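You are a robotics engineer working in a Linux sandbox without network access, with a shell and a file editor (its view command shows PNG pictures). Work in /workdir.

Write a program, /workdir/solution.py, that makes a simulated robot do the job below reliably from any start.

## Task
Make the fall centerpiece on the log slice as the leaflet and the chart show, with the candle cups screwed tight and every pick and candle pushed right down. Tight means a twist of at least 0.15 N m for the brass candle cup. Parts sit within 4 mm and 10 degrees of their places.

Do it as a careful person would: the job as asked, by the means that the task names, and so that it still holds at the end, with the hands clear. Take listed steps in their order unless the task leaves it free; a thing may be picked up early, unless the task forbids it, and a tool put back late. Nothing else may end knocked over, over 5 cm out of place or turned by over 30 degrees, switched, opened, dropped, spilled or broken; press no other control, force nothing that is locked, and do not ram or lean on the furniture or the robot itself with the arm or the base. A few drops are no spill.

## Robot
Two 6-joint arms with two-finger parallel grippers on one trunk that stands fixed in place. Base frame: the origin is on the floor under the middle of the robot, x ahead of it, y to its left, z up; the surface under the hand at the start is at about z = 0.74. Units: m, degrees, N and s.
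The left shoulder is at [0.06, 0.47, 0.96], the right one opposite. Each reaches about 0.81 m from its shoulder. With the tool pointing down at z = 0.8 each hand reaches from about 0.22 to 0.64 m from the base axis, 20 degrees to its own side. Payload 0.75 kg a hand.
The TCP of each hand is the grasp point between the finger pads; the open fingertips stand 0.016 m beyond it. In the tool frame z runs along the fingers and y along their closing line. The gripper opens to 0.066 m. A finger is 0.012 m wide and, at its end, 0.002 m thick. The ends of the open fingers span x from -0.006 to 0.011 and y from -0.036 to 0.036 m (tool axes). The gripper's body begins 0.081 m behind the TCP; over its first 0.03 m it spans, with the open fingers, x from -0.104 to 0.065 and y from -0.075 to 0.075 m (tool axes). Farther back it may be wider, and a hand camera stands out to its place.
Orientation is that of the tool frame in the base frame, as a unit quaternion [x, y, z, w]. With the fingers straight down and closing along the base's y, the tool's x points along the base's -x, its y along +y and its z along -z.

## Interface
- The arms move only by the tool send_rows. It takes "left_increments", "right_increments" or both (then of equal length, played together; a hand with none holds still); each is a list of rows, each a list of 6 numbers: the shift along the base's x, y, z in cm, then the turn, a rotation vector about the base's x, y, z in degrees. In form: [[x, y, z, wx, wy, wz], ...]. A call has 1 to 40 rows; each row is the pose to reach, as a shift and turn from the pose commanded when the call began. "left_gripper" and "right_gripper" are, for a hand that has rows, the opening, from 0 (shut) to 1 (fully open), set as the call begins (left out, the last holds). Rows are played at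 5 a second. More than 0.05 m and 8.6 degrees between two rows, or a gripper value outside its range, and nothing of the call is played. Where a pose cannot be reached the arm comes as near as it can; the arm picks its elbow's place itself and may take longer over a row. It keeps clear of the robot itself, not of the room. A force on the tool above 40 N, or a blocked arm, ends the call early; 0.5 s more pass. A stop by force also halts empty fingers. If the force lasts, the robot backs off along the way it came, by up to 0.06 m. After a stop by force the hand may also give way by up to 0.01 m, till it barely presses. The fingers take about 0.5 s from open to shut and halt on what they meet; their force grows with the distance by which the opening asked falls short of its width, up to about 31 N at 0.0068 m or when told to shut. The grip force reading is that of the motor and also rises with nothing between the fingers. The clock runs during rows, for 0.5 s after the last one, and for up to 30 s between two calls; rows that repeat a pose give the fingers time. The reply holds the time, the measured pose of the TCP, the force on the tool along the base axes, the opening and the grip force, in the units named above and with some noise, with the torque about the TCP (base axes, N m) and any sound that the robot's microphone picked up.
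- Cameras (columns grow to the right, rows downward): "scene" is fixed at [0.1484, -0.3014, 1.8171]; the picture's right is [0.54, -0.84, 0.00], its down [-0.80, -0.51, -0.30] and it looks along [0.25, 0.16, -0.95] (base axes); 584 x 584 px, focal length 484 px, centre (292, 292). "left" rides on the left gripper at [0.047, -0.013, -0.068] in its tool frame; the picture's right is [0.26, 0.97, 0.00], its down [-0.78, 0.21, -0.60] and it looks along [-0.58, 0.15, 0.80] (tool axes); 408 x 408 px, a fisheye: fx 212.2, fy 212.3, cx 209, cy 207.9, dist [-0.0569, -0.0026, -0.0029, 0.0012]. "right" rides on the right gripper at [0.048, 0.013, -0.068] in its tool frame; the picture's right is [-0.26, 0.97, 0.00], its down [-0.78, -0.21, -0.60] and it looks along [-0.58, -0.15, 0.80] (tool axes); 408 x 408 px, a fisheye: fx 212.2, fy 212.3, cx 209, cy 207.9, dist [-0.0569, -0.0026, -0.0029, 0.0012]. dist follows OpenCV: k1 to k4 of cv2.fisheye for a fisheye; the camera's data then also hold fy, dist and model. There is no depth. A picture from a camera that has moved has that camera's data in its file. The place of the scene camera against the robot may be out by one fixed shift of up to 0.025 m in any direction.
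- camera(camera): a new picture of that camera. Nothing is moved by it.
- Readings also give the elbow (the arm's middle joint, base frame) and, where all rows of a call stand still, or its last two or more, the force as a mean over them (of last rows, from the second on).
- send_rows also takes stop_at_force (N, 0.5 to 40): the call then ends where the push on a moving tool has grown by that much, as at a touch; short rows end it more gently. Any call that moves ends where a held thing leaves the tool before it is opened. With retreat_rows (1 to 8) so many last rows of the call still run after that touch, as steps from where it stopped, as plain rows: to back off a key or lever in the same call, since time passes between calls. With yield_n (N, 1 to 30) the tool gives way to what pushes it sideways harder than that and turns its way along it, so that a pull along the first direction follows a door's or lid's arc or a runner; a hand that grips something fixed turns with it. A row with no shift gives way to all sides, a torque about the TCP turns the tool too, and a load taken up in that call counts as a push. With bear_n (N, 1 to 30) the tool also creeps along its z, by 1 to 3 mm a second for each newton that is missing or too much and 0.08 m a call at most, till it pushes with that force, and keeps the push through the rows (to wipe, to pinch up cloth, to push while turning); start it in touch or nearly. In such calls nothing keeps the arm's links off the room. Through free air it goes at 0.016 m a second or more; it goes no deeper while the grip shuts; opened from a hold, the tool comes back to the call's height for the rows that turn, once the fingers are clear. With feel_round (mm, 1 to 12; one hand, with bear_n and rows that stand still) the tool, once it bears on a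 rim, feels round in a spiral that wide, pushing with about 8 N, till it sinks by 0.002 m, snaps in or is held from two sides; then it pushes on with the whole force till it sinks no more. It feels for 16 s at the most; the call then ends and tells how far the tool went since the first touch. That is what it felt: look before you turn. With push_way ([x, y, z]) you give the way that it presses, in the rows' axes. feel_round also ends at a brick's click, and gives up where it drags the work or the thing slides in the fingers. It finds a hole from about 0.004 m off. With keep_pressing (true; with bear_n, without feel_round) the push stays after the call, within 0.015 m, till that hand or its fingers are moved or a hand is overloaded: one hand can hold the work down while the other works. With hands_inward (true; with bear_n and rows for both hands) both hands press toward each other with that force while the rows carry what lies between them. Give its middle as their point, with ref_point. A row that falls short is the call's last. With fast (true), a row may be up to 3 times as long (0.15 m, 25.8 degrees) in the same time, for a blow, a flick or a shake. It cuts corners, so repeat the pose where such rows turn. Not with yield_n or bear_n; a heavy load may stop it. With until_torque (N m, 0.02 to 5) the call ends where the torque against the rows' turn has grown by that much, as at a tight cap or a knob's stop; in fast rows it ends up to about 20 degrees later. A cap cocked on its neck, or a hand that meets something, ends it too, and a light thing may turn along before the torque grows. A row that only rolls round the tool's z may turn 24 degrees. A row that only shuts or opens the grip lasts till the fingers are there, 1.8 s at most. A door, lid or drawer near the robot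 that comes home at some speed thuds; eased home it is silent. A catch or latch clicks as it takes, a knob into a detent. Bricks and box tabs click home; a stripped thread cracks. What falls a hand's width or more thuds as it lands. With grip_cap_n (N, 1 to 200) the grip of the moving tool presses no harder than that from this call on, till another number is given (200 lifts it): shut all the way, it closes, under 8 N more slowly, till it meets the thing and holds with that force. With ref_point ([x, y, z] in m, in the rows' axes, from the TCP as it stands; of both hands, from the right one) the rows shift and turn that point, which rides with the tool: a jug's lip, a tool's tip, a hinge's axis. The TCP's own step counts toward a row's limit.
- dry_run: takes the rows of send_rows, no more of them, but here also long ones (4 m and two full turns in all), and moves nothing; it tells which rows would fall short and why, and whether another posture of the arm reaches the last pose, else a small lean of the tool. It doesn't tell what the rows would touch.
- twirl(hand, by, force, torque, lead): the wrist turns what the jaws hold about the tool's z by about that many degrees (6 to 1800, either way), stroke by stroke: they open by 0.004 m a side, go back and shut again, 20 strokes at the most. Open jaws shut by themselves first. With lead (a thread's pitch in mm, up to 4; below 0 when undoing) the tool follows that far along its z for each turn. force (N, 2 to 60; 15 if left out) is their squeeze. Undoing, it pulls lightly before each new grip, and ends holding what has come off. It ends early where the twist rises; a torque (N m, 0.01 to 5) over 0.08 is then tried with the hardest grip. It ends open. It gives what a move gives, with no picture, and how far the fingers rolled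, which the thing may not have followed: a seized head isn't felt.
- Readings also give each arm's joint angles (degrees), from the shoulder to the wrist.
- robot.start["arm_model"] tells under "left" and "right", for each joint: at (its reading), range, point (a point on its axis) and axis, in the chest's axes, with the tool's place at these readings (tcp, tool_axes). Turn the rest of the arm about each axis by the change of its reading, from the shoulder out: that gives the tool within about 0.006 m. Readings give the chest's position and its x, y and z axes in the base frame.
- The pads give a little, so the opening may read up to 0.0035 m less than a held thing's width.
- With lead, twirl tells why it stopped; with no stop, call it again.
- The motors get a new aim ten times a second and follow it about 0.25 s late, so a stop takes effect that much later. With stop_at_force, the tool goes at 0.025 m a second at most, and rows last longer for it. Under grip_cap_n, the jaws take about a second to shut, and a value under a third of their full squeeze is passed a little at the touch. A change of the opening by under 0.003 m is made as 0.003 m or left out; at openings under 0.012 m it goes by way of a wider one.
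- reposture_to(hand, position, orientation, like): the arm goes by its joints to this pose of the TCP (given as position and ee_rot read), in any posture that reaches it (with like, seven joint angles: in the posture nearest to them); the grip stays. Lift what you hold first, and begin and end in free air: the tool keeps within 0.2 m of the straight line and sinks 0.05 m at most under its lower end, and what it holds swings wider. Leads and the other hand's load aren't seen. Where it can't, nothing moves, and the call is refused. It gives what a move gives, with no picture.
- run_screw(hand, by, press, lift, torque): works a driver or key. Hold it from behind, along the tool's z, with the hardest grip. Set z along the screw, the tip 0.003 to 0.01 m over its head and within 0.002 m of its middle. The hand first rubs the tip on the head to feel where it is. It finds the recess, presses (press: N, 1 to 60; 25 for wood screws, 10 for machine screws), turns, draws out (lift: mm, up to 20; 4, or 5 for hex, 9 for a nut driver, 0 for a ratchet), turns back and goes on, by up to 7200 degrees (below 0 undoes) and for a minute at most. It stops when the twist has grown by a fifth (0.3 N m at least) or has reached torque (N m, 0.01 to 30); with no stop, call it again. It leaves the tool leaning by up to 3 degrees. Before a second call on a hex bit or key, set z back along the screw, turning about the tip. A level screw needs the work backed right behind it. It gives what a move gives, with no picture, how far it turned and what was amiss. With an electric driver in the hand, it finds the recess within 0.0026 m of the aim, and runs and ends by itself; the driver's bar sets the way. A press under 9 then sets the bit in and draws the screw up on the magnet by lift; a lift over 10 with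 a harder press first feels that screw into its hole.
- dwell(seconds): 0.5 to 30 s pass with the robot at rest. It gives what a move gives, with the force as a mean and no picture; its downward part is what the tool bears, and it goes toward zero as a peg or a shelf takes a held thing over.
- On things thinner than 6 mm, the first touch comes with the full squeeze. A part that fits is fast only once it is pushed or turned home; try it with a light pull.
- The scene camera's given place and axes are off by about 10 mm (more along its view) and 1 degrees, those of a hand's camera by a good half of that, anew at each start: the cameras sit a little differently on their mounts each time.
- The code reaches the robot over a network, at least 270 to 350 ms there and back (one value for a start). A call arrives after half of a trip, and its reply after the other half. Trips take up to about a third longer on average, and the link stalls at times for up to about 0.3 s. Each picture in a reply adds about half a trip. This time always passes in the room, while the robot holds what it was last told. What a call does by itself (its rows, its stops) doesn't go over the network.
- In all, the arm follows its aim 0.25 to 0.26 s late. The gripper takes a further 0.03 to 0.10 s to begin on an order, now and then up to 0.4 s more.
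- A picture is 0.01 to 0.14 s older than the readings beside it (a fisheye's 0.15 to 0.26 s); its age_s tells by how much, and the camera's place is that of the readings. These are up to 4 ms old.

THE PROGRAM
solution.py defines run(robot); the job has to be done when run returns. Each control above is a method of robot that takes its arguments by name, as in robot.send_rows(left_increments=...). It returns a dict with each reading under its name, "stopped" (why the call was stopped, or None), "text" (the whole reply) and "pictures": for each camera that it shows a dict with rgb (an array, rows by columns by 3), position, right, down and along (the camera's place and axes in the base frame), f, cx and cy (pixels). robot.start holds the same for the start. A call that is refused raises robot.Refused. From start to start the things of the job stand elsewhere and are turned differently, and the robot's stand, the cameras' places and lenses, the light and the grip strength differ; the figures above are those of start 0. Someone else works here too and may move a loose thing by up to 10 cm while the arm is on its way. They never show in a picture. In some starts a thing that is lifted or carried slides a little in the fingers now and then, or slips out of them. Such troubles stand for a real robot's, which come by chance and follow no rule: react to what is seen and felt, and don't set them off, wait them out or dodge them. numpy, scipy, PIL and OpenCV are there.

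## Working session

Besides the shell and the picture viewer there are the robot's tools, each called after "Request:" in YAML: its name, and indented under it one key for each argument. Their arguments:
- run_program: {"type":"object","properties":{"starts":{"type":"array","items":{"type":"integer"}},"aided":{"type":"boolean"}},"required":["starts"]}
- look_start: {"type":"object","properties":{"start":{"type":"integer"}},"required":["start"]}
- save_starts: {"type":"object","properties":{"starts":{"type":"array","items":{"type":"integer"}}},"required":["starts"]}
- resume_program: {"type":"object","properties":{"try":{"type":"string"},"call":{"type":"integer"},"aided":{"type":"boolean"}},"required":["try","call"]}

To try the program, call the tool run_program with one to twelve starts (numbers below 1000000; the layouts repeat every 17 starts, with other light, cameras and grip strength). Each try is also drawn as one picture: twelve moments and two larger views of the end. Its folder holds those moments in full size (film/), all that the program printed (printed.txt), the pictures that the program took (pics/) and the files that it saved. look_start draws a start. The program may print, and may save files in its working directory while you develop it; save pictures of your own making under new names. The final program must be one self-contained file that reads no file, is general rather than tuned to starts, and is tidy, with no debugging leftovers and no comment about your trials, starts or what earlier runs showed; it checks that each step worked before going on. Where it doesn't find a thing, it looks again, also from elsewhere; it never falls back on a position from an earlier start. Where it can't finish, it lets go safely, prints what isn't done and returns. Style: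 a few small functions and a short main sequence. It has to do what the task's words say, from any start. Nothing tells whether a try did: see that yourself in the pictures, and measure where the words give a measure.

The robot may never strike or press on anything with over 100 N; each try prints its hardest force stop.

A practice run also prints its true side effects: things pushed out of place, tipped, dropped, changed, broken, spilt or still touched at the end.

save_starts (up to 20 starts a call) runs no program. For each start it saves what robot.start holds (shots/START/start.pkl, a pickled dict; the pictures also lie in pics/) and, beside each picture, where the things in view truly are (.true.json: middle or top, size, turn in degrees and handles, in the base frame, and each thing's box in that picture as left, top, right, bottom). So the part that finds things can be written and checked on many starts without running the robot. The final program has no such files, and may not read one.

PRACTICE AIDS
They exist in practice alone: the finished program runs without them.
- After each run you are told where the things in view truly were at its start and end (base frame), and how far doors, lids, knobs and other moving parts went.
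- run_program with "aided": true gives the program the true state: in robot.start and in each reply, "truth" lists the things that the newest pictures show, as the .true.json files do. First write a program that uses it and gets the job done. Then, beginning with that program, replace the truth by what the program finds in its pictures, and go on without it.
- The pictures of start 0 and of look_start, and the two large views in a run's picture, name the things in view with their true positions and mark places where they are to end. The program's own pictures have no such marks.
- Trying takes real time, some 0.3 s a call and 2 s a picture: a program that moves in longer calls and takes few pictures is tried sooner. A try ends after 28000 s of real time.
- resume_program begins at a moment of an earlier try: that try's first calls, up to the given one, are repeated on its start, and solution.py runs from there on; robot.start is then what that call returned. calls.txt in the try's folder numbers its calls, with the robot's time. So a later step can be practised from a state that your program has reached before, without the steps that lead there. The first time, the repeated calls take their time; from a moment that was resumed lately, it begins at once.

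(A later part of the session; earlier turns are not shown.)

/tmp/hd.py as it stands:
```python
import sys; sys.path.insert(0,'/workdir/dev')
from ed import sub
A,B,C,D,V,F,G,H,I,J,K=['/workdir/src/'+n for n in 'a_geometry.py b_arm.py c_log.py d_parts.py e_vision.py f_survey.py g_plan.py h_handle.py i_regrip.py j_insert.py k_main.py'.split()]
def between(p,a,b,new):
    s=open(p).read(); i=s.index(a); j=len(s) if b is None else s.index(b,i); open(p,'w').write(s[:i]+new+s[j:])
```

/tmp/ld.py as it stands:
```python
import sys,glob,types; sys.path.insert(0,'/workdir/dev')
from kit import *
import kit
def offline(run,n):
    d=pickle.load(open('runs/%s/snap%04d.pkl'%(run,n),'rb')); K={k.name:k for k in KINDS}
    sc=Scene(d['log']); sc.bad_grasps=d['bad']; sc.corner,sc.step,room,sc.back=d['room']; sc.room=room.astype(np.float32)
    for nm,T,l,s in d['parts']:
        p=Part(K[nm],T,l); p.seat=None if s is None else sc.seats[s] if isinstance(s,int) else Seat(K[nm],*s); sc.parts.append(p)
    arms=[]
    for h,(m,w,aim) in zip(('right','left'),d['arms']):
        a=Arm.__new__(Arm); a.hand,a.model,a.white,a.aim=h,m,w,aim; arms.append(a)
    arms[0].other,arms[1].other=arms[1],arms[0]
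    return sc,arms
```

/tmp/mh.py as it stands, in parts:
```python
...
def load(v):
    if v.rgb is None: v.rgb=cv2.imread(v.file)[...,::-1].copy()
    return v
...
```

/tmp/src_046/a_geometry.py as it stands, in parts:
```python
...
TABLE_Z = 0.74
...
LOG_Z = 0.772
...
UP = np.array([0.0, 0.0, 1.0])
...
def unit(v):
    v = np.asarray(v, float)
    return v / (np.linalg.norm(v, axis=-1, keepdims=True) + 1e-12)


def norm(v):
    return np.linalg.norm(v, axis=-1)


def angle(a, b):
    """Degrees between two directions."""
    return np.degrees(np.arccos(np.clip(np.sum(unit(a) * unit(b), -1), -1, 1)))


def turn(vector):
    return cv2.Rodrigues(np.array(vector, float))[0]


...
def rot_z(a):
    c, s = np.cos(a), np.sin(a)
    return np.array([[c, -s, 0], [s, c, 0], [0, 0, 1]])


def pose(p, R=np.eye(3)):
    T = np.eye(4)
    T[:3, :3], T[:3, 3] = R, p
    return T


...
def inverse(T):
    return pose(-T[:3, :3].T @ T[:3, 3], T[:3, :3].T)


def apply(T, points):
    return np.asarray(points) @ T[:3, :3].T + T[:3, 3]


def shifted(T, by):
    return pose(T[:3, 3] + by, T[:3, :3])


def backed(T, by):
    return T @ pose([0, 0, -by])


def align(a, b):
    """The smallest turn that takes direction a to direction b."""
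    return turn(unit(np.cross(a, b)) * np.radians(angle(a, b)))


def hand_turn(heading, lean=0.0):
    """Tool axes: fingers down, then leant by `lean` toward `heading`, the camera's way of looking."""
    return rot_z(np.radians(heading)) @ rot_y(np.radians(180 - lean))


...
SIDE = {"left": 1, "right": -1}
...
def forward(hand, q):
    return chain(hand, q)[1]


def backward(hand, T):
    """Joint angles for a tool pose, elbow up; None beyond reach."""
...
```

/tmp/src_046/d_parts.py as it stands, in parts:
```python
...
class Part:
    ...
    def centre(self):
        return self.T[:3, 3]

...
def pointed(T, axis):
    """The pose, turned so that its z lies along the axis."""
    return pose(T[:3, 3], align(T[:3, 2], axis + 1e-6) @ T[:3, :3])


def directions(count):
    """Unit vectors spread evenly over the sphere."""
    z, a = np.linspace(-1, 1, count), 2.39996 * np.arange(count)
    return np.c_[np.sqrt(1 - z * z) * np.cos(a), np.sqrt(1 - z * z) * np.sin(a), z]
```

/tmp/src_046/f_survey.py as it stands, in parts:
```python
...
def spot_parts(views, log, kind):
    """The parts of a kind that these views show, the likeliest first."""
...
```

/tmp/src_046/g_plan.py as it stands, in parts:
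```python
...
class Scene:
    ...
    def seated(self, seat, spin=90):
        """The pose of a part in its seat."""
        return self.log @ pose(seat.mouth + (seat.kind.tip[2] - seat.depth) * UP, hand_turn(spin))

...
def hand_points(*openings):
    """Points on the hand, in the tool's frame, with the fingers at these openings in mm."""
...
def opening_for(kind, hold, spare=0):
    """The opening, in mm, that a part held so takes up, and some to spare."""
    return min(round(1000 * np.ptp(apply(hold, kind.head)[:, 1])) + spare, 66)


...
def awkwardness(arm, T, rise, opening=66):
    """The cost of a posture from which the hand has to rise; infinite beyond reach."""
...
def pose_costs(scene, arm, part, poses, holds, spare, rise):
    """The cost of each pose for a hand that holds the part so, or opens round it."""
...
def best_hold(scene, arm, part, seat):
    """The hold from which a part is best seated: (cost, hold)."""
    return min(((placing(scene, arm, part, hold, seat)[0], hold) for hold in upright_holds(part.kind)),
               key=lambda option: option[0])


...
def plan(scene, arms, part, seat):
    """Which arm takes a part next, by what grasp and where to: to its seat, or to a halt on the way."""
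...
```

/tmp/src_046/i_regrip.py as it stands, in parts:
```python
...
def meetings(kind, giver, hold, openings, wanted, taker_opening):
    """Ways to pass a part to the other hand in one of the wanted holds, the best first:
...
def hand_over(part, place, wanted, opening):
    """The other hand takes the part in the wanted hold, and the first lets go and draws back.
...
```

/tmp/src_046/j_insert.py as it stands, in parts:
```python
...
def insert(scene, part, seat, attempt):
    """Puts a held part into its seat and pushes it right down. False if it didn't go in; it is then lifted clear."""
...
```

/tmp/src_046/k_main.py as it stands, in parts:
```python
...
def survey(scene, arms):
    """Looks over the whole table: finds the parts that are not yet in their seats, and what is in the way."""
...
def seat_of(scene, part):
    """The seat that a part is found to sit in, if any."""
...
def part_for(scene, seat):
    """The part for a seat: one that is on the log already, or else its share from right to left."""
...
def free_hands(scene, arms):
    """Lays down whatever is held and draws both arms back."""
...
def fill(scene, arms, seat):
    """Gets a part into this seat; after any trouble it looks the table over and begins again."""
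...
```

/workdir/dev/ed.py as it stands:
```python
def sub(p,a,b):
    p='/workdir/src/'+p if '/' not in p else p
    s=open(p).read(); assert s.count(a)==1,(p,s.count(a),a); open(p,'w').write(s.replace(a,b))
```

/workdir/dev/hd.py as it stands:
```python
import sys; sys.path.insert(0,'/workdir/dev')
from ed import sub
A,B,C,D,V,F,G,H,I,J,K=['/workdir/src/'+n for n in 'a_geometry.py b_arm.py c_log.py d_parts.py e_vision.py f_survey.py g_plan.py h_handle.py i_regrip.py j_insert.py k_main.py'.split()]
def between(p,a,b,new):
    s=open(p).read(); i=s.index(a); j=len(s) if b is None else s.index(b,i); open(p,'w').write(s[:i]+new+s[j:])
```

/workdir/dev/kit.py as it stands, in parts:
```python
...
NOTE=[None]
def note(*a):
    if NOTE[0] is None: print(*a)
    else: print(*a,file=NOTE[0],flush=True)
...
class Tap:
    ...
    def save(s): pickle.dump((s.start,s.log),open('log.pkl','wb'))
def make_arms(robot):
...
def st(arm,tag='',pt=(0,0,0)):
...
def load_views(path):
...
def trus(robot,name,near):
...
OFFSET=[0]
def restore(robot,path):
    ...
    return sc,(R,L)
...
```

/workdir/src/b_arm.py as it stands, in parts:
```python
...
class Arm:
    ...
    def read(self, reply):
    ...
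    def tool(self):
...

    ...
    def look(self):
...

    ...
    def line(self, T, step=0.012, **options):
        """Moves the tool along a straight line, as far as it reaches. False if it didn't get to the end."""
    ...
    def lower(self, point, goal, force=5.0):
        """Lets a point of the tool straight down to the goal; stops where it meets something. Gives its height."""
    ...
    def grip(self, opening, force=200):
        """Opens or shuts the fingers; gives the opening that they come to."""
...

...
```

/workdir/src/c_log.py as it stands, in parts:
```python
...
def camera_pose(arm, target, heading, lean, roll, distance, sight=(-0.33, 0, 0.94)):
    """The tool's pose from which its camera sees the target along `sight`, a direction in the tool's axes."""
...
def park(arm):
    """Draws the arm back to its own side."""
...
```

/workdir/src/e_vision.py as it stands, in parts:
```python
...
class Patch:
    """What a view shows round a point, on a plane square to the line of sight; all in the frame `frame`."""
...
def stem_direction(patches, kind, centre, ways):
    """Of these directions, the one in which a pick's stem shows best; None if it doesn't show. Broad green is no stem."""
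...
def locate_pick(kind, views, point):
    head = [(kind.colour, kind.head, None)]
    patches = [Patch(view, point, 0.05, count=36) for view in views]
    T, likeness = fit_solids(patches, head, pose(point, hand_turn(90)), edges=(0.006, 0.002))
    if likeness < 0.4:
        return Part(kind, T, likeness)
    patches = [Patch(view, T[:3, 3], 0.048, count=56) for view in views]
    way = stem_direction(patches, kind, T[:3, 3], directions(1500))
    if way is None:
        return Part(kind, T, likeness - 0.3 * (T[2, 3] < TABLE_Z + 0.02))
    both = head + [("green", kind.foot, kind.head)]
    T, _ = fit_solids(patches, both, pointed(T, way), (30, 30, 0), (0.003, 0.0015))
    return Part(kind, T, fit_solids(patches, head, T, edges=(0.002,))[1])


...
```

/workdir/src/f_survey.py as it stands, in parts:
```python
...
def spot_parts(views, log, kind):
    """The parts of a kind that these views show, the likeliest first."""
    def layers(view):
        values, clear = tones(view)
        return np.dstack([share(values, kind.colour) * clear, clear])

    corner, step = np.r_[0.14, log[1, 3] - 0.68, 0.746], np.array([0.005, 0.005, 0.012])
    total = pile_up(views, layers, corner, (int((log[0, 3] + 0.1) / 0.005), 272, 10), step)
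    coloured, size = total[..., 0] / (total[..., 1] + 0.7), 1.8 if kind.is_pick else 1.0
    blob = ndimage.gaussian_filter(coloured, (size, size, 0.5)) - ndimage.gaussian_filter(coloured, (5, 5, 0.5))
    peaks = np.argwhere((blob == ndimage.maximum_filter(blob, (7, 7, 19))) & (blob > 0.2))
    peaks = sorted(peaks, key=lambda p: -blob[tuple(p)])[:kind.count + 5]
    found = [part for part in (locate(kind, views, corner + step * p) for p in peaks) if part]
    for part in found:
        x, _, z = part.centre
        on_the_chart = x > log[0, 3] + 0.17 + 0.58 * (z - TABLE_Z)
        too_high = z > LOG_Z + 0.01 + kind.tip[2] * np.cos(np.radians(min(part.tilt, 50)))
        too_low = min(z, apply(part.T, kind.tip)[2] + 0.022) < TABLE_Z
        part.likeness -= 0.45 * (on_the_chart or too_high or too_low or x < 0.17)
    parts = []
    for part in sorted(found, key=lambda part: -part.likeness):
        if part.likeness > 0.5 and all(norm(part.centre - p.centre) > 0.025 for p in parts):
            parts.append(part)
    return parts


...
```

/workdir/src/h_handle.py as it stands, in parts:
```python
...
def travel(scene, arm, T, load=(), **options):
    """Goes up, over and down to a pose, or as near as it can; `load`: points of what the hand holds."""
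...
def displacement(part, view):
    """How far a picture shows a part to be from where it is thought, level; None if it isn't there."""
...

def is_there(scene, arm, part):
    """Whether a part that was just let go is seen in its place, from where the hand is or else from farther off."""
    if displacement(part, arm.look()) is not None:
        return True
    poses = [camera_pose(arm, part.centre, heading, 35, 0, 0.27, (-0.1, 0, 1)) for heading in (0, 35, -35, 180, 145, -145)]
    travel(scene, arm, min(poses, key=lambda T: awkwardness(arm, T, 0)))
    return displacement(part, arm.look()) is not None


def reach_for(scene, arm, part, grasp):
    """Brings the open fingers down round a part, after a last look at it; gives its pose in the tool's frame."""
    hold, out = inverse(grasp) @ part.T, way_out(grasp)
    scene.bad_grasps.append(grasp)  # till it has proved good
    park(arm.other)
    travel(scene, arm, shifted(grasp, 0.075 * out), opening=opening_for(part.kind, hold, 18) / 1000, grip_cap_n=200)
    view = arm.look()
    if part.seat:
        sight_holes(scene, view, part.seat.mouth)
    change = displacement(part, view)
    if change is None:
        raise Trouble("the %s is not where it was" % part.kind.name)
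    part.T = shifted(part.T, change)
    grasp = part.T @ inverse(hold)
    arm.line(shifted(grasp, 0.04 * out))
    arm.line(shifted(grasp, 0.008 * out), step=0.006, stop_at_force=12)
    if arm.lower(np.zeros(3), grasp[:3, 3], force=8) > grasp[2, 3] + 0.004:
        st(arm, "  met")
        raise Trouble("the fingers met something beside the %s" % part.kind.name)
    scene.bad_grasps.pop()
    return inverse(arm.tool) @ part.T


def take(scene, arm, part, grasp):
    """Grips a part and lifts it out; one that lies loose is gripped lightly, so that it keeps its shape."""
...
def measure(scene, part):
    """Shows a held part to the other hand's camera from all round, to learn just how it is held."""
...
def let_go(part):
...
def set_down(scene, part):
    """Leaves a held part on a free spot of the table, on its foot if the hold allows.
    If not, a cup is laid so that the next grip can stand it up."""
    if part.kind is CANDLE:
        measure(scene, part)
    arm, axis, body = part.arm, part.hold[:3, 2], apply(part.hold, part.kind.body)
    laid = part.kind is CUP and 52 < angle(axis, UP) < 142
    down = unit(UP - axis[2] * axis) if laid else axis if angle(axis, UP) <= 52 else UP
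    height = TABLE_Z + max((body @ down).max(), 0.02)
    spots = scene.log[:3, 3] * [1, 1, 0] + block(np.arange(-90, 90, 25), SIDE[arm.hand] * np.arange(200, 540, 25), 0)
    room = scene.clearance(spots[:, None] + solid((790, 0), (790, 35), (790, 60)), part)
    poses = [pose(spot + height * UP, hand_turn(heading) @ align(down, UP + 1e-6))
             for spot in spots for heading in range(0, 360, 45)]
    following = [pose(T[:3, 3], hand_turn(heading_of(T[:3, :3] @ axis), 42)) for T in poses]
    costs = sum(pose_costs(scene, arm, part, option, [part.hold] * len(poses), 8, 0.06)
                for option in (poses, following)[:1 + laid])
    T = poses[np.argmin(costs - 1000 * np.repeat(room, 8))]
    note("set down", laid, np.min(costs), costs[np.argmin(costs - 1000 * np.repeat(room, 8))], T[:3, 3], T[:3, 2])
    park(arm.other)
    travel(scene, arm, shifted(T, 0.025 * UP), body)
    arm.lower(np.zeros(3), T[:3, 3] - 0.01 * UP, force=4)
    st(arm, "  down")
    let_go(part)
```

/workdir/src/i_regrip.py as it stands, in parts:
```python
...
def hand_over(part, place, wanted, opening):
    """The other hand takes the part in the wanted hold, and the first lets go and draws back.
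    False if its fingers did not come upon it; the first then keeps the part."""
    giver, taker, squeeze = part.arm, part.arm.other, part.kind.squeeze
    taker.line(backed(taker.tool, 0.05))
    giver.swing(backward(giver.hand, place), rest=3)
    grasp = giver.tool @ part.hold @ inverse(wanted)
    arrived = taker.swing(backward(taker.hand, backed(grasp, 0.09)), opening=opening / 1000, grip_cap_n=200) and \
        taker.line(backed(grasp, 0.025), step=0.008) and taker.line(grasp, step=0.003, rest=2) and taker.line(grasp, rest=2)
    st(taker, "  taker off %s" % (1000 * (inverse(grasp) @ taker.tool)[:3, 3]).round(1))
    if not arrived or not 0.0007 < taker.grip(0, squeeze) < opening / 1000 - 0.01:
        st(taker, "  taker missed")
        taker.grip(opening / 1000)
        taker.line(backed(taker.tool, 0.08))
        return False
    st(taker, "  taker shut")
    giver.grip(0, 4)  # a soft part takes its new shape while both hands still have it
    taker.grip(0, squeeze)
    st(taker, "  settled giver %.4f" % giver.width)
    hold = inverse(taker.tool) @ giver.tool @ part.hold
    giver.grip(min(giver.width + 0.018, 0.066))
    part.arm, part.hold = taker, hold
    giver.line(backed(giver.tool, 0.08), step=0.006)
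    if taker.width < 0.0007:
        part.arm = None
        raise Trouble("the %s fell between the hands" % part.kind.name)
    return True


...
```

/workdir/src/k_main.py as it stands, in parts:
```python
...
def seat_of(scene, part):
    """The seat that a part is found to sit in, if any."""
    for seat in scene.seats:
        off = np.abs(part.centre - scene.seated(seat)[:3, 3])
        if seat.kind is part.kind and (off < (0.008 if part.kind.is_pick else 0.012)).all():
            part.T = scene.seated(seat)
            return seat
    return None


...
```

View /tmp/m.png

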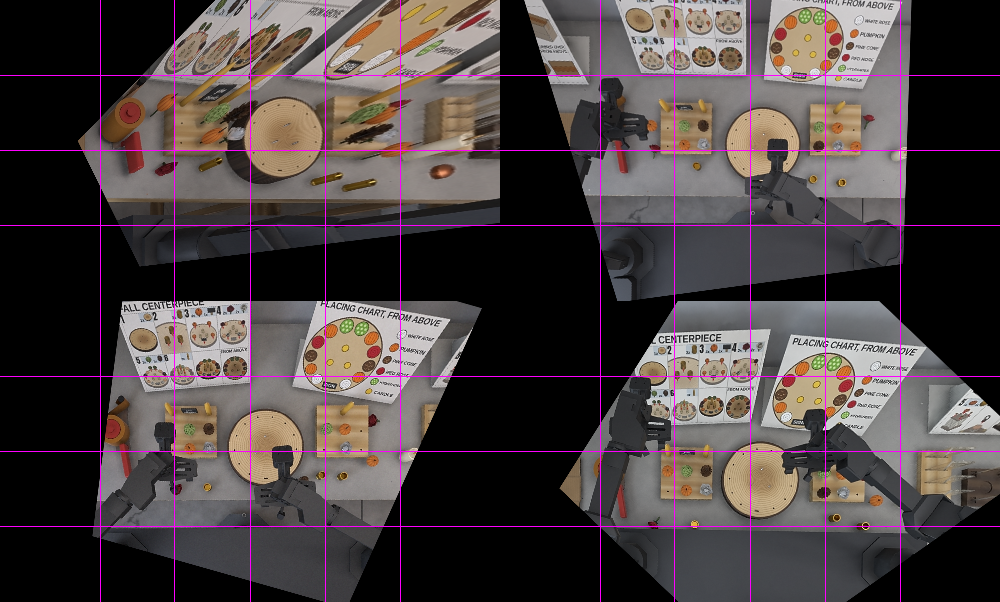

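```bash
cd /workdir; cat > /tmp/cand.py <<'EOF'
exec(open('/tmp/ld.py').read())
kit.NOTE[0]=open('/dev/null','w')
out=[]
for run in sys.argv[2:]:
    f=sorted(glob.glob('runs/%s/views*.pkl'%run))[0]; n=int(f[-8:-4]); sc,arms=offline(run,n); views=load_views(f)
    rec=[]; real=kit.locate
    def spy(kind,views,point):
        p=real(kind,views,point)
        if p: rec.append((p,p.likeness))
        return p
    kit.locate=spy
    for k in KINDS: spot_parts(views,sc.log,k)
    kit.locate=real
    for p,l in rec:
        true=any(q.kind.name==p.kind.name and norm(q.centre-p.centre)<0.03 for q in sc.parts)
        out.append((run,p.kind.name,p.centre-sc.log[:3,3]*[1,1,0],p.tilt,l,p.likeness,true))
pickle.dump(out,open(sys.argv[1],'wb'))
EOF
time (python3 /tmp/cand.py /tmp/c1.pkl $(cat /tmp/R1) 049_start186 049_start311 049_start331 & python3 /tmp/cand.py /tmp/c2.pkl $(cat /tmp/R2) 049_start341 049_start343 049_start351; wait)
python3 - <<'EOF'
import pickle,numpy as np
o=pickle.load(open('/tmp/c1.pkl','rb'))+pickle.load(open('/tmp/c2.pkl','rb'))
import collections
print('chart-ish')
ch=[(c[0]-0.58*(c[2]-0.74),k,c[2],t,l) for r,k,c,t,l,l2,tr in o if not tr and l>0.45 and c[0]-0.58*(c[2]-0.74)>0.14]
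for k in set(x[1] for x in ch):
    a=np.array([x[:1]+x[2:] for x in ch if x[1]==k]); print(k,len(a),'m',np.sort(a[:,0])[:4].round(3),'z',np.sort(a[:,1])[:4].round(3),'tilted',(a[:,2]>20).sum(),'lk',a[:,3].max().round(2))
print('other false')
for r,k,c,t,l,l2,tr in o:
    if not tr and l2>0.45 and c[0]-0.58*(c[2]-0.74)<=0.14: print(r,k,(1000*c).round(),int(t),round(l,2),round(l2,2))
for k in set(x[1] for x in o):
    print(k,'true lk',np.percentile([x[5] for x in o if x[1]==k and x[6] and x[5]>0.5],[0,10,50]).round(2),'m max',max(x[2][0]-0.58*(x[2][2]-0.74) for x in o if x[1]==k and x[6]).round(3))
EOF
```

```text
chart-ish
red rose 3 m [0.207 0.223 0.224] z [0.828 0.828 0.834] tilted 0 lk 0.51
hydrangea 10 m [0.204 0.218 0.219 0.22 ] z [0.792 0.793 0.795 0.796] tilted 0 lk 0.52
pumpkin 35 m [0.181 0.184 0.187 0.192] z [0.811 0.811 0.811 0.813] tilted 0 lk 0.95
white rose 3 m [0.191 0.194 0.198] z [0.809 0.811 0.813] tilted 0 lk 0.47
other false
036_start119 candle cup [104. 364. 797.] 0 0.6 0.6
036_start119 candle cup [ 108. -297.  797.] 0 0.59 0.59
036_start119 candle cup [105. 219. 797.] 0 0.59 0.59
036_start119 red rose [-46. 551. 769.] 0 0.5 0.5
036_start120 candle cup [ 136. -302.  797.] 0 0.56 0.56
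036_start120 candle cup [143. 362. 797.] 0 0.54 0.54
036_start120 candle cup [142. 216. 797.] 0 0.53 0.53
036_start121 candle cup [ 134. -306.  797.] 0 0.63 0.63
036_start121 candle cup [134. 356. 797.] 0 0.59 0.59
036_start121 candle cup [133. 210. 797.] 0 0.55 0.55
036_start121 red rose [-94. 529. 771.] 0 0.46 0.46
040_start122 candle cup [ 154. -311.  797.] 0 0.57 0.57
040_start122 candle cup [145. 351. 797.] 0 0.6 0.6
040_start122 candle cup [147. 206. 797.] 0 0.55 0.55
040_start122 red rose [ -6. 538. 765.] 0 0.49 0.49
036_start123 candle cup [170. 371. 797.] 0 0.58 0.58
036_start123 candle cup [168. 226. 797.] 0 0.55 0.55
036_start123 candle cup [ 162. -291.  797.] 0 0.54 0.54
036_start123 red rose [ 26. 562. 766.] 0 0.48 0.48
036_start124 candle cup [  98. -304.  797.] 0 0.59 0.59
036_start124 candle cup [100. 213. 797.] 0 0.63 0.63
036_start124 candle cup [ 99. 357. 797.] 0 0.64 0.64
040_start125 candle cup [ 93. 361. 797.] 0 0.6 0.6
040_start125 candle cup [ 94. 215. 797.] 0 0.59 0.59
040_start125 candle cup [  94. -301.  797.] 0 0.57 0.57
040_start125 red rose [-56. 548. 767.] 0 0.45 0.45
040_start125 red rose [-135.  536.  765.] 0 0.46 0.46
040_start126 candle cup [ 147. -300.  797.] 0 0.53 0.53
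040_start126 candle cup [143. 362. 797.] 0 0.6 0.6
040_start126 candle cup [144. 216. 797.] 0 0.56 0.56
040_start126 sign [-254.  -99.  804.] 0 0.47 0.47
040_start127 candle cup [118. 390. 797.] 0 0.58 0.58
040_start127 candle cup [119. 245. 797.] 0 0.58 0.58
040_start127 candle cup [ 125. -272.  797.] 0 0.57 0.57
040_start127 red rose [-32. 578. 765.] 0 0.49 0.49
040_start127 red rose [-110.  564.  765.] 0 0.45 0.45
049_start186 candle cup [ 118. -301.  797.] 0 0.55 0.55
049_start186 candle cup [124. 362. 797.] 0 0.59 0.59
049_start186 candle cup [123. 216. 797.] 0 0.54 0.54
049_start186 red rose [-21. 554. 762.] 0 0.49 0.49
049_start311 candle cup [  97. -303.  797.] 0 0.59 0.59
049_start311 candle cup [100. 357. 797.] 0 0.63 0.63
049_start311 candle cup [100. 212. 797.] 0 0.61 0.61
049_start311 red rose [-126.  534.  763.] 0 0.46 0.46
049_start311 red rose [-48. 546. 766.] 0 0.49 0.49
049_start331 candle cup [118. 390. 797.] 0 0.58 0.58
049_start331 candle cup [120. 244. 797.] 0 0.56 0.56
049_start331 candle cup [ 127. -273.  797.] 0 0.54 0.54
049_start331 red rose [-32. 579. 764.] 0 0.5 0.5
049_start331 red rose [-110.  563.  766.] 0 0.45 0.45
040_start128 candle cup [134. 364. 797.] 0 0.57 0.57
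040_start128 candle cup [135. 219. 797.] 0 0.52 0.52
040_start128 candle cup [ 135. -297.  797.] 0 0.54 0.54
040_start128 red rose [-13. 554. 763.] 0 0.5 0.5
036_start129 candle cup [146. 364. 797.] 0 0.6 0.6
036_start129 candle cup [144. 220. 797.] 0 0.56 0.56
036_start129 candle cup [ 136. -298.  797.] 0 0.56 0.56
036_start129 red rose [  2. 557. 762.] 0 0.48 0.48
036_start130 candle cup [141. 228. 797.] 0 0.58 0.58
036_start130 candle cup [139. 373. 797.] 0 0.6 0.6
036_start130 candle cup [ 146. -289.  797.] 0 0.54 0.54
036_start130 red rose [-10. 560. 766.] 0 0.48 0.48
036_start130 red rose [-88. 547. 766.] 0 0.45 0.45
040_start131 candle cup [142. 375. 797.] 0 0.58 0.58
040_start131 candle cup [141. 230. 797.] 0 0.55 0.55
040_start131 candle cup [ 141. -288.  797.] 0 0.54 0.54
040_start131 red rose [ -4. 566. 764.] 0 0.51 0.51
040_start132 candle cup [135. 379. 797.] 0 0.55 0.55
040_start132 candle cup [ 143. -284.  797.] 0 0.57 0.57
040_start132 candle cup [137. 234. 797.] 0 0.53 0.53
040_start133 candle cup [161. 370. 797.] 0 0.6 0.6
040_start133 candle cup [163. 225. 797.] 0 0.55 0.55
040_start133 candle cup [ 165. -291.  797.] 0 0.56 0.56
040_start133 red rose [ 13. 559. 763.] 0 0.47 0.47
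040_start134 candle cup [ 84. 353. 797.] 0 0.6 0.6
040_start134 candle cup [ 86. 209. 797.] 0 0.58 0.58
040_start134 candle cup [  91. -307.  797.] 0 0.61 0.61
040_start134 red rose [-67. 540. 771.] 0 0.46 0.46
036_start118 candle cup [ 119. -302.  797.] 0 0.55 0.55
036_start118 candle cup [122. 215. 797.] 0 0.53 0.53
036_start118 candle cup [124. 361. 797.] 0 0.6 0.6
036_start118 red rose [-22. 553. 762.] 0 0.5 0.5
036_start118 red rose [-101.  540.  761.] 0 0.45 0.45
040_start146 candle cup [146. 364. 797.] 0 0.6 0.6
040_start146 candle cup [144. 219. 797.] 0 0.54 0.54
040_start146 candle cup [ 138. -298.  797.] 0 0.53 0.53
040_start146 red rose [  0. 555. 765.] 0 0.48 0.48
040_start146 red rose [-79. 542. 765.] 0 0.45 0.45
049_start341 candle cup [142. 361. 797.] 0 0.6 0.6
049_start341 candle cup [141. 216. 797.] 0 0.56 0.56
049_start341 candle cup [ 136. -302.  797.] 0 0.55 0.55
049_start341 red rose [ -0. 553. 761.] 0 0.5 0.5
049_start343 candle cup [ 155. -312.  797.] 0 0.52 0.52
049_start343 candle cup [147. 351. 797.] 0 0.58 0.58
049_start343 candle cup [149. 206. 797.] 0 0.53 0.53
049_start343 red rose [ -4. 539. 763.] 0 0.49 0.49
049_start351 candle cup [141. 374. 797.] 0 0.55 0.55
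049_start351 candle cup [ 146. -289.  797.] 0 0.55 0.55
049_start351 candle cup [142. 228. 797.] 0 0.57 0.57
049_start351 red rose [ -9. 561. 766.] 0 0.49 0.49
hydrangea true lk [0.96 0.97 0.97] m max 0.061
white rose true lk [0.71 0.74 0.83] m max -0.008
pine cone true lk [0.64 0.82 0.91] m max 0.062
sign true lk [0.52 0.6  0.7 ] m max 0.14
candle cup true lk [0.75 0.78 0.82] m max -0.078
pumpkin true lk [0.87 0.93 0.97] m max 0.132
red rose true lk [0.84 0.86 0.91] m max 0.157
candle true lk [0.85 0.88 0.9 ] m max 0.116
real	2m2.157s
user	3m55.312s
sys	0m2.068s
```

```bash
cd /workdir; python3 - <<'EOF'
exec(open('/workdir/dev/hd.py').read())
sub(V,"likeness - 0.3 * (T[2, 3] < TABLE_Z + 0.02))","likeness - 0.3 * (T[2, 3] < LOG_Z))")
sub(F,"on_the_chart = x > log[0, 3] + 0.17 + 0.58 * (z - TABLE_Z)","on_the_chart = z > LOG_Z + 0.008 and x > log[0, 3] + 0.17 + 0.58 * (z - TABLE_Z)")
EOF
grep -n -B12 -A8 "stopped" runs/049_start182/notes.txt | grep -A8 -B12 "1219" | cut -c1-220; cat > /tmp/g.py <<'EOF'
exec(open('/tmp/ld.py').read())
run='049_start182'
start,lg=pickle.load(open('runs/%s/log.pkl'%run,'rb'))
d=pickle.load(open(sorted(glob.glob('runs/%s/snap*.pkl'%run))[0],'rb'))
L,R=make_arms(types.SimpleNamespace(start=start))
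for a,(m,w,aim) in zip((R,L),d['arms']): a.model,a.white=m,w
for i in range(1212,1224):
    name,k,r=lg[i-1]
    if name=='camera': continue
    L.read(r);R.read(r)
    g=cdist(apply(L.tool,hand_points(20)),apply(R.tool,hand_points(20))).min()
    print(i,[x for x in k if 'incr' in x],'L',(1000*L.tool[:3,3]).round(),np.degrees(L.q).round(),'R',(1000*R.tool[:3,3]).round(),np.degrees(R.q).round(),'gap %d'%(1000*g),r['stopped'])
EOF
python3 /tmp/g.py
```

```text
250-  hold: likeness 0.96 centre [-4.   3.  -5.5] tip [ 21.5 -21.1  17.6] axis [ 0.607 -0.573  0.551]
251-  cost 76.9 least 0.0
252-  regrip 8.637399951574768 2.6716406864579767e-12
253-  taker off [-0.5 -4.4  1.9] p [304.3  30.  989. ] tilt 52.2 F [ 0.3  1.9 -0.4] Tq [-0.06, -0.09, 0.02] w 0.0176 0.0 
254-  taker missed p [302.9  29.9 989.9] tilt 52.2 F [ 0.2  2.6 -0.6] Tq [0.03, 0.01, -0.05] w 0.0126 13.9 
255-   slack -0.3 mm
256-  hold: likeness 0.96 centre [-3.4  3.7 -5.4] tip [ 21.6 -21.2  17.3] axis [ 0.596 -0.594  0.541]
257-  cost 80.4 least 0.0
258-  regrip 8.59597721640653 2.6730617719294972e-12
259-  taker off [3.9 2.8 2.7] p [299.8  29.5 989.8] tilt 52.6 F [-0.5  0.1 -2.1] Tq [0.0, -0.02, -0.02] w 0.0176 0.0 
260-  taker shut p [298.9  29.5 991.7] tilt 52.9 F [0.  2.3 0.5] Tq [0.11, 0.02, -0.09] w 0.0025 11.7 
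261-  settled giver 0.0310 p [299.3  29.3 991.9] tilt 52.7 F [0.6 0.6 0.2] Tq [0.1, 0.06, -0.09] w 0.0022 14.3 
262:   [1219 stopped: stopped in row 14 (right hand): the force on the tool passed its limit at 40 N (the readings are from after the stop) (hand on the other arm); the commanded pose is now the measured one]
263-  taker off [-1.  -0.5  3.9] p [326.7  -3.4 998.8] tilt 56.9 F [ 1.   1.7 -0.6] Tq [0.03, -0.04, -0.04] w 0.0641 0.1 stops so far: 1, the hardest at 40 N
264-  taker shut p [327.6  -4.7 998.2] tilt 56.6 F [ 2.   1.1 -0.5] Tq [-0.04, 0.02, -0.02] w 0.0209 13.4 stops so far: 1, the hardest at 40 N
265-  settled giver 0.0025 p [327.2  -4.8 998.2] tilt 56.6 F [ 1.5  2.  -0.6] Tq [-0.01, -0.03, 0.01] w 0.0223 15.8 stops so far: 1, the hardest at 40 N
266-   slack -0.8 mm
267-  hold: likeness 0.95 centre [5.6 0.2 9.2] tip [-8.2  0.7 48.8] axis [-0.33   0.013  0.944]
268-  cost 1.9 least 0.0
269-  holes [ 1  6 12] [-0.4 -0.3 -0.4]
270-  poke [ -0.3   0.5 -11.7] p [ 512.6 -148.2  809.2] tilt 18.8 F [ 0.2 -0.6  2.5] Tq [-0.07, 0.05, 0.02] w 0.0238 14.9 stops so far: 1, the hardest at 40 N
1212 ['left_increments'] L [ 298.   49. 1003.] [-48.   4. 111. -60.  39.  26.] R [324.   7. 991.] [50. 16. 98. 63. 38. 70.] gap 22 None
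1213 ['left_increments'] L [301.  29. 991.] [-50.   8. 109. -63.  36.  28.] R [324.   7. 991.] [50. 16. 98. 63. 38. 70.] gap 3 None
1214 ['left_increments'] L [300.  29. 990.] [-50.   8. 109. -62.  36.  27.] R [323.   7. 991.] [50. 16. 98. 63. 38. 70.] gap 2 None
1215 ['left_increments'] L [299.  29. 992.] [-50.   8. 109. -62.  37.  27.] R [324.   8. 991.] [50. 16. 98. 63. 37. 70.] gap 3 None
1216 ['right_increments'] L [299.  29. 992.] [-50.   8. 109. -62.  37.  27.] R [324.   7. 991.] [50. 16. 98. 63. 38. 70.] gap 4 None
1217 ['left_increments'] L [299.  29. 992.] [-50.   8. 109. -61.  36.  27.] R [325.   7. 991.] [50. 16. 98. 63. 38. 70.] gap 4 None
1218 ['right_increments'] L [295.  27. 992.] [-50.   8. 109. -62.  37.  27.] R [328.   7. 994.] [49. 16. 98. 64. 38. 70.] gap 8 None
1219 ['right_increments'] L [ 267.    3. 1017.] [-54.   7. 107. -64.  36.  27.] R [ 298.  -27. 1024.] [ 48.   7. 104.  62.  43.  72.] gap 14 stopped in row 14 (right hand): the force on the tool passed its limit at 40 N (the readings are from after the stop) (hand on the other arm); the commanded pose is now the measured one
1220 ['right_increments'] L [ 265.    1. 1018.] [-55.   7. 107. -65.  36.  27.] R [ 300.  -62. 1053.] [ 44.   1. 106.  59.  49.  74.] gap 45 None
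1221 ['left_increments'] L [328.  33. 982.] [-45.  12. 109. -74.  40. 102.] R [ 300.  -63. 1052.] [ 44.   1. 106.  60.  49.  73.] gap 92 None
1222 ['right_increments'] L [328.  33. 981.] [-45.  12. 109. -74.  40. 102.] R [ 329.  -80. 1052.] [ 39.   1. 109.  65.  47.  92.] gap 106 None
1223 ['right_increments'] L [328.  33. 980.] [-45.  12. 109. -74.  40. 102.] R [ 327.  -24. 1013.] [ 46.  10. 104.  70.  41.  89.] gap 39 None
```

```bash
cd /workdir; python3 - <<'EOF'
exec(open('/workdir/dev/hd.py').read())
between(H,'def is_there','def reach_for','''def is_there(scene, arm, part):
    """Whether a part that was just let go is seen in its place, from where the hand is or else from farther off.
    A pick is always looked at from above, too: if its stem shows beside its head, it lies on the log."""
    views, kind = [arm.look()], part.kind
    if kind.is_pick or displacement(part, views[0]) is None:
        poses = [camera_pose(arm, part.centre, heading, lean, 0, 0.22 if kind.is_pick else 0.27, (-0.1, 0, 1))
                 for heading in (0, 35, -35, 180, 145, -145) for lean in ((0, 15, 30) if kind.is_pick else (35,))]
        travel(scene, arm, min(poses, key=lambda T: awkwardness(arm, T, 0)))
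        views.append(arm.look())
    if kind.is_pick:
        ways, patches = directions(1500), [Patch(view, part.centre, 0.052, count=72) for view in views]
        if stem_direction(patches, kind, part.centre, ways[abs(ways[:, 2]) < 0.8]) is not None:
            return False
    return any(displacement(part, view) is not None for view in views)


''')
sub(K,'''        if seat.kind is part.kind and (off < (0.008 if part.kind.is_pick else 0.012)).all():
''','''        if seat.kind is part.kind and (off < (0.008 if part.kind.is_pick else 0.012)).all() and part.tilt < 40:
''')
sub(H,'''    """Leaves a held part on a free spot of the table, on its foot if the hold allows.
    If not, a cup is laid so that the next grip can stand it up."""
''','''    """Leaves a held part on a free spot of the table. A pick is laid as flat as can be, anything else stood on its
    foot if the hold allows. If not, a cup is laid so that the next grip can stand it up."""
''')
sub(H,'''    height = TABLE_Z + max(''','''    if part.kind.is_pick:
        down = turn(unit(np.cross(axis + [1e-3, 0, 0], UP)) * np.radians(np.clip(65 - angle(axis, UP), 0, 45))) @ UP
    height = TABLE_Z + max(''')
sub(I,'''    giver.line(backed(giver.tool, 0.08), step=0.006)
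''','''    away = backed(giver.tool, 0.08)
    if not giver.line(away, step=0.006, stop_at_force=12):
        giver.grip(0.066)
        giver.line(away, step=0.006, stop_at_force=25)
''')
EOF
python3 - <<'EOF'
import sys; sys.path.insert(0,'/workdir/dev')
from kit import *
for axis in ([0,0,1.],[0.3,0,0.95],[-0.3,0,.95],[0,0.5,0.86],[-0.9,0,0.3],[0.9,0,-0.4]):
    axis=unit(axis)
    down = turn(unit(np.cross(axis + [1e-3, 0, 0], UP)) * np.radians(np.clip(65 - angle(axis, UP), 0, 45))) @ UP
    R=hand_turn(0) @ align(down, UP + 1e-6)
    print(axis,down,'part tilt %.0f hand lean %.0f'%(angle(R@axis,-UP),angle(R[:,2],-UP)),'camera z',(R@[0.047,0,-0.068])[2].round(3))
EOF
grep -n "SNAP" runs/049_start182/notes.txt | head -12
```

```text
[0. 0. 1.] [-0.7071  0.      0.7071] part tilt 45 hand lean 45 camera z 0.081
[0.3011 0.     0.9536] [-0.7071  0.      0.7071] part tilt 63 hand lean 45 camera z 0.081
[-0.3011  0.      0.9536] [0.7071 0.     0.7071] part tilt 63 hand lean 45 camera z 0.015
[0.     0.5026 0.8645] [-0.0011 -0.5711  0.8209] part tilt 65 hand lean 35 camera z 0.056
[-0.9487  0.      0.3162] [0. 0. 1.] part tilt 72 hand lean 0 camera z 0.068
[ 0.9138  0.     -0.4061] [0. 0. 1.] part tilt 114 hand lean 0 camera z 0.068
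6:SNAP 163 t=347 cpu=22
55:SNAP 359 t=767 cpu=24
105:SNAP 567 t=1207 cpu=27
159:SNAP 802 t=1664 cpu=30
175:SNAP 877 t=1815 cpu=31
190:SNAP 933 t=1944 cpu=34
206:SNAP 1006 t=2095 cpu=37
221:SNAP 1062 t=2222 cpu=41
236:SNAP 1122 t=2362 cpu=44
274:SNAP 1277 t=2794 cpu=59
299:SNAP 1377 t=3048 cpu=70
314:SNAP 1441 t=3192 cpu=74
```

```bash
cd /workdir; python3 - <<'EOF'
exec(open('/workdir/dev/hd.py').read())
between(K,'def seat_of','def overlap','''def seat_of(scene, part):
    """The seat that a part is found to sit in, if any."""
    for seat in scene.seats:
        off = np.abs(part.centre - scene.seated(seat)[:3, 3]).max()
        if seat.kind is part.kind and (off < 0.008 and part.tilt < 40 if part.kind.is_pick else off < 0.012):
            part.T = scene.seated(seat)
            return seat
    return None


''')
EOF
sed -n 236,250p runs/049_start182/notes.txt | cut -c1-150; grep -n "SNAP\|DONE" runs/049_start351/notes.txt | tr '\n' ' ' | cut -c1-1800; sed -n 1115,1125p runs/049_start182/calls.txt
```

```text
SNAP 1122 t=2362 cpu=44
plan red rose right  [28.6  inf 44.8 40.6 68. ]
  there: likeness 0.90 change [-1.2 -0.5  0.2]
  at part p [ 604.4 -458.7  757.7] tilt 7.7 F [-0.4 -0.5  1.2] Tq [-0.06, 0.03, -0.04] w 0.0518 0.0 
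  gripped p [ 603.1 -458.1  755.9] tilt 8.1 F [-2.1 -0.4  2.8] Tq [0.0, -0.03, 0.02] w 0.0349 5.1 
  lifted p [ 604.1 -458.6  793.7] tilt 8.4 F [ 1.9  0.3 -2.8] Tq [-0.01, -0.04, 0.04] w 0.0274 4.2 
  pre [-0.9 -0.7  3.2] [ 0.397 -0.794  0.46 ]
   slack -0.7 mm
  hold: likeness 0.94 centre [-4.3  3.8 -4.1] tip [ 21.4 -21.3  17.5] axis [ 0.612 -0.599  0.516]
  cost 80.9 least 0.0
  regrip 8.293658706544116 2.6716406864579767e-12
  taker off [ 0.7 -3.5  1.2] p [303.6  28.3 991.4] tilt 52.4 F [ 0.5  3.3 -0.9] Tq [-0.01, -0.04, 0.1] w 0.018 0.0 
  taker missed p [303.4  27.9 992.3] tilt 52.5 F [ 0.2  3.5 -1.6] Tq [0.03, 0.06, -0.01] w 0.0137 14.0 
   slack -0.4 mm
  hold: likeness 0.96 centre [-4.   3.  -5.5] tip [ 21.5 -21.1  17.6] axis [ 0.607 -0.573  0.551]
6:SNAP 161 t=348 cpu=21 44:  DONE candle cup [421. -76. 795.]  45:SNAP 359 t=789 cpu=24 52:SNAP 431 t=916 cpu=36 116:  DONE candle cup [ 360. -116.  795.]  117:SNAP 908 t=1788 cpu=42 170:  DONE candle cup [358. -45. 795.]  171:SNAP 1241 t=2415 cpu=46 185:  DONE sign [259. -84. 796.]  186:SNAP 1298 t=2545 cpu=47 200:  DONE pumpkin [ 473. -156.  792.]  201:SNAP 1350 t=2664 cpu=50 217:  DONE pumpkin [468.  -0. 792.]  218:SNAP 1451 t=2860 cpu=54 242:  DONE pumpkin [ 320. -185.  792.]  243:SNAP 1550 t=3141 cpu=82 259:  DONE pumpkin [314.  20. 792.]  260:SNAP 1640 t=3328 cpu=89 274:  DONE red rose [ 429. -190.  794.]  275:SNAP 1705 t=3491 cpu=109 300:  DONE red rose [422.  31. 794.]  301:SNAP 1802 t=3743 cpu=130 315:  DONE white rose [ 279. -148.  794.]  316:SNAP 1856 t=3872 cpu=136 330:  DONE white rose [275. -21. 794.]  331:SNAP 1913 t=4014 cpu=146 345:  DONE hydrangea [ 496. -105.  799.]  346:SNAP 1970 t=4153 cpu=150 361:  DONE hydrangea [494. -49. 799.]  362:SNAP 2037 t=4298 cpu=152 378:  DONE pine cone [ 374. -201.  801.]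  379:SNAP 2129 t=4478 cpu=156 393:  DONE pine cone [366.  39. 801.]  394:SNAP 2198 t=4625 cpu=160 412:  DONE candle [422. -79. 864.]  413:SNAP 2337 t=4865 cpu=161 427:  DONE candle [ 358. -117.  864.]  428:SNAP 2397 t=4992 cpu=162 445:  DONE candle [358. -45. 864.]  446:SNAP 2497 t=5184 cpu=164 
1115 2352.1 s send_rows
1116 2353.5 s send_rows
1117 2355.0 s send_rows
1118 2356.4 s send_rows
1119 2357.8 s send_rows
1120 2359.5 s send_rows
1121 2361.9 s send_rows
1122 2362.2 s camera
1123 2374.2 s send_rows
1124 2382.0 s send_rows
1125 2386.5 s send_rows
```

```bash
cd /workdir; cat > solution.py <<'EOF'
import sys; sys.path.insert(0,'/workdir/dev')
from kit import *
import kit,traceback
def lay(scene,arms,part,seat,heading):
    arm=part.arm; axis=part.hold[:3,2]
    down = turn(unit(np.cross(axis + [1e-3, 0, 0], UP)) * np.radians(np.clip(60 - angle(axis, UP), 0, 45))) @ UP
    body=apply(part.hold,part.kind.body)
    poses=[pose(apply(scene.log,seat.mouth)+UP*max((body@down).max(),0.02),hand_turn(h)@align(down,UP+1e-6)) for h in range(0,360,20)]
    costs=pose_costs(scene,arm,part,poses,[part.hold]*len(poses),8,0.06)
    T=poses[np.argmin(costs)]; note('lay',costs.min())
    park(arm.other); travel(scene,arm,shifted(T,0.025*UP),body); arm.lower(np.zeros(3),T[:3,3]-0.01*UP,force=4)
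    part.T=scene.seated(seat); let_go(part)
    note('IS THERE',is_there(scene,arm,part),trus(arm.robot,part.kind.name.split()[-1],part.centre))
def run(robot):
    robot=Tap(robot); run='/workdir/runs/049_start182/'
    try:
        scene,arms=restore(robot,run+'snap1122.pkl'); R,L=arms; OFFSET[0]=1218
        for name,k,r in pickle.load(open(run+'log.pkl','rb'))[1][1122:1218]:
            for a in arms:
                if a.hand+'_increments' in k:
                    row=np.array(k[a.hand+'_increments'][-1]); T=forward(a.hand,a.aim)
                    a.aim=backward(a.hand,pose(T[:3,3]+row[:3]/100,turn(np.radians(row[3:]))@T[:3,:3]))
        note([np.degrees(a.aim-a.at_rest).round(1) for a in arms]); st(L,'L'); st(R,'R')
        part=min((p for p in scene.parts if p.kind is RED_ROSE),key=lambda p:p.centre[1]); kind=part.kind
        seat=[s for s in scene.seats if s.kind is RED_ROSE][0]
        hold=pointed(pose([-0.0034,0.0037,-0.0054]),unit([0.596,-0.594,0.541]))
        part.arm,part.hold=L,inverse(L.tool)@R.tool@hold
        away=backed(R.tool,0.08)
        ok=R.line(away,step=0.006,stop_at_force=12); st(R,'back %s'%ok); st(L,'L')
        if not ok:
            R.grip(0.066); st(R,'open'); ok=R.line(away,step=0.006,stop_at_force=25); st(R,'back %s'%ok); st(L,'L')
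        better=best_hold(scene,R,part,seat)[1]; after=opening_for(kind,better,18)
        wanted=[better@pose([0,0,0],rot_z(s)) for s in np.radians(range(0,360,20))]
        second=meetings(kind,L,part.hold,[18],wanted,after)[0]
        hand_over(part,*second[1:],after); measure(scene,part)
        lay(scene,arms,part,seat,0)
        scene.parts=[p for p in scene.parts if p is not part]; free_hands(scene,arms); survey(scene,arms); fill(scene,arms,seat)
        for kind in (CONE,HYDRANGEA):
            seat=[s for s in scene.seats if s.kind is kind][0]; part=part_for(scene,seat); arm,grasp,_=plan(scene,arms,part,seat)
            take(scene,arm,part,grasp); measure(scene,part)
            if kind is CONE: set_down(scene,part)
            else: lay(scene,arms,part,seat,0)
            free_hands(scene,arms); survey(scene,arms); fill(scene,arms,seat)
    except Exception: note(traceback.format_exc())
    finally: robot.save()
EOF
```

```text
(no output)
```

Request:
resume_program:
  try: "049_start182"
  call: 1218
  aided: true

```text
start 182: the program ran to its end; ended at 2664 s after 0 calls; force stops 0; side effects: cp red1 is still touched; picture: runs/050_start182/film.png
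truly, at the start (base frame, m): drilled log slice middle [0.486, -0.033, 0.76], turned -96.0 degrees; green hydrangea pick middle [0.55, -0.248, 0.783], turned -90.0 degrees; orange pumpkin pick middle [0.55, -0.32, 0.782], turned -43.0 degrees; red rose pick middle [0.586, -0.451, 0.753], turned -117.0 degrees; pine cone pick middle [0.477, -0.247, 0.787], turned 51.0 degrees; orange pumpkin pick middle [0.478, -0.392, 0.782], turned 98.0 degrees; white rose pick middle [0.479, -0.321, 0.777], turned 145.0 degrees; white rose pick middle [0.48, 0.198, 0.777], turned -168.0 degrees; orange pumpkin pick middle [0.554, 0.401, 0.774], turned -114.0 degrees; pine cone pick middle [0.551, 0.197, 0.787], turned -74.0 degrees; red rose pick middle [0.459, 0.398, 0.754], turned 156.0 degrees; orange pumpkin pick middle [0.478, 0.27, 0.782], turned 20.0 degrees; green hydrangea pick middle [0.55, 0.27, 0.783], turned 67.0 degrees; little chalk sign middle [0.621, 0.27, 0.782], turned -90.0 degrees; yellow taper candle middle [0.622, -0.32, 0.807], turned -90.0 degrees; yellow taper candle middle [0.622, 0.198, 0.807], turned -90.0 degrees
truly, at the end (base frame, m): drilled log slice middle [0.483, -0.034, 0.76], turned -97.0 degrees; green hydrangea pick middle [0.55, -0.248, 0.783], turned -90.0 degrees; orange pumpkin pick middle [0.565, -0.122, 0.786], turned -70.0 degrees; red rose pick middle [0.303, 0.016, 0.993], turned -104.0 degrees; pine cone pick middle [0.477, -0.247, 0.787], turned 51.0 degrees; orange pumpkin pick middle [0.41, -0.129, 0.786], turned 1.0 degrees; white rose pick middle [0.479, -0.321, 0.777], turned 145.0 degrees; white rose pick middle [0.48, 0.198, 0.777], turned -168.0 degrees; orange pumpkin pick middle [0.433, 0.075, 0.786], turned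 149.0 degrees; pine cone pick middle [0.551, 0.197, 0.787], turned -74.0 degrees; red rose pick middle [0.459, 0.398, 0.754], turned 156.0 degrees; orange pumpkin pick middle [0.583, 0.032, 0.786], turned 44.0 degrees; green hydrangea pick middle [0.55, 0.27, 0.783], turned 67.0 degrees; little chalk sign middle [0.364, -0.021, 0.785], turned -97.0 degrees; yellow taper candle middle [0.622, -0.32, 0.807], turned -90.0 degrees; yellow taper candle middle [0.622, 0.198, 0.807], turned -90.0 degrees
```

```bash
cd /workdir; cat runs/050_start182/notes.txt | cut -c1-200
```

```text
Traceback (most recent call last):
  File "solution.py", line 17, in run
    scene,arms=restore(robot,run+'snap1122.pkl'); R,L=arms; OFFSET[0]=1218
               ~~~~~~~^^^^^^^^^^^^^^^^^^^^^^^^^^
  File "/workdir/dev/kit.py", line 108, in restore
    d=pickle.load(open(path,'rb')); OFFSET[0]=int(path[-8:-4]); L,R=make_arms(robot); K={k.name:k for k in KINDS}
                                                                    ~~~~~~~~~^^^^^^^
  File "/workdir/dev/kit.py", line 22, in make_arms
    L,R=Arm(robot,'left'),Arm(robot,'right'); L.other,R.other=R,L; return L,R
        ~~~^^^^^^^^^^^^^^
  File "/workdir/src/b_arm.py", line 56, in __init__
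    self.white = table_grey(robot.start["pictures"][hand]["rgb"].reshape(-1, 3))
                            ~~~~~~~~~~~~~~~~~~~~~~~^^^^^^
KeyError: 'left'
```

```bash
cd /workdir; python3 - <<'EOF'
exec(open('/workdir/dev/hd.py').read())
sub('/workdir/dev/kit.py',"    d=pickle.load(open(path,'rb')); OFFSET[0]=int(path[-8:-4]); L,R=make_arms(robot)","    robot.start=dict(robot.start,pictures={h:{'rgb':np.full((9,9,3),120)} for h in SIDE})\n    d=pickle.load(open(path,'rb')); OFFSET[0]=int(path[-8:-4]); L,R=make_arms(robot)")
EOF
python3 - <<'EOF'
import sys,types,pickle; sys.path.insert(0,'/workdir/dev')
from kit import *
s,lg=pickle.load(open('/workdir/runs/049_start182/log.pkl','rb'))
r=types.SimpleNamespace(start=lg[1217][2]); print(restore(r,'/workdir/runs/049_start182/snap1122.pkl')[1][0].width)
EOF
```

```text
0.0486
```

Request:
resume_program:
  try: "049_start182"
  call: 1218
  aided: true

```text
start 182: the program ran to its end; ended at 4170 s after 651 calls; force stops 0; side effects: none; picture: runs/051_start182/film.png
truly, at the start (base frame, m): drilled log slice middle [0.486, -0.033, 0.76], turned -96.0 degrees; green hydrangea pick middle [0.55, -0.248, 0.783], turned -90.0 degrees; orange pumpkin pick middle [0.55, -0.32, 0.782], turned -43.0 degrees; red rose pick middle [0.586, -0.451, 0.753], turned -117.0 degrees; pine cone pick middle [0.477, -0.247, 0.787], turned 51.0 degrees; orange pumpkin pick middle [0.478, -0.392, 0.782], turned 98.0 degrees; white rose pick middle [0.479, -0.321, 0.777], turned 145.0 degrees; white rose pick middle [0.48, 0.198, 0.777], turned -168.0 degrees; orange pumpkin pick middle [0.554, 0.401, 0.774], turned -114.0 degrees; pine cone pick middle [0.551, 0.197, 0.787], turned -74.0 degrees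; red rose pick middle [0.459, 0.398, 0.754], turned 156.0 degrees; orange pumpkin pick middle [0.478, 0.27, 0.782], turned 20.0 degrees; green hydrangea pick middle [0.55, 0.27, 0.783], turned 67.0 degrees; little chalk sign middle [0.621, 0.27, 0.782], turned -90.0 degrees; yellow taper candle middle [0.622, -0.32, 0.807], turned -90.0 degrees; yellow taper candle middle [0.622, 0.198, 0.807], turned -90.0 degrees
truly, at the end (base frame, m): drilled log slice middle [0.483, -0.034, 0.76], turned -97.0 degrees; green hydrangea pick middle [0.596, -0.076, 0.787], turned -134.0 degrees; orange pumpkin pick middle [0.565, -0.122, 0.786], turned -70.0 degrees; red rose pick middle [0.516, -0.147, 0.781], turned -87.0 degrees; pine cone pick middle [0.459, -0.153, 0.791], turned 135.0 degrees; orange pumpkin pick middle [0.41, -0.129, 0.786], turned 1.0 degrees; white rose pick middle [0.479, -0.321, 0.777], turned 145.0 degrees; white rose pick middle [0.48, 0.198, 0.777], turned -168.0 degrees; orange pumpkin pick middle [0.433, 0.075, 0.786], turned 149.0 degrees; pine cone pick middle [0.551, 0.197, 0.787], turned -74.0 degrees; red rose pick middle [0.459, 0.398, 0.754], turned 156.0 degrees; orange pumpkin pick middle [0.583, 0.032, 0.786], turned 44.0 degrees; green hydrangea pick middle [0.55, 0.27, 0.783], turned 67.0 degrees; little chalk sign middle [0.364, -0.021, 0.785], turned -96.0 degrees; yellow taper candle middle [0.622, -0.32, 0.807], turned -90.0 degrees; yellow taper candle middle [0.622, 0.198, 0.807], turned -90.0 degrees
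```

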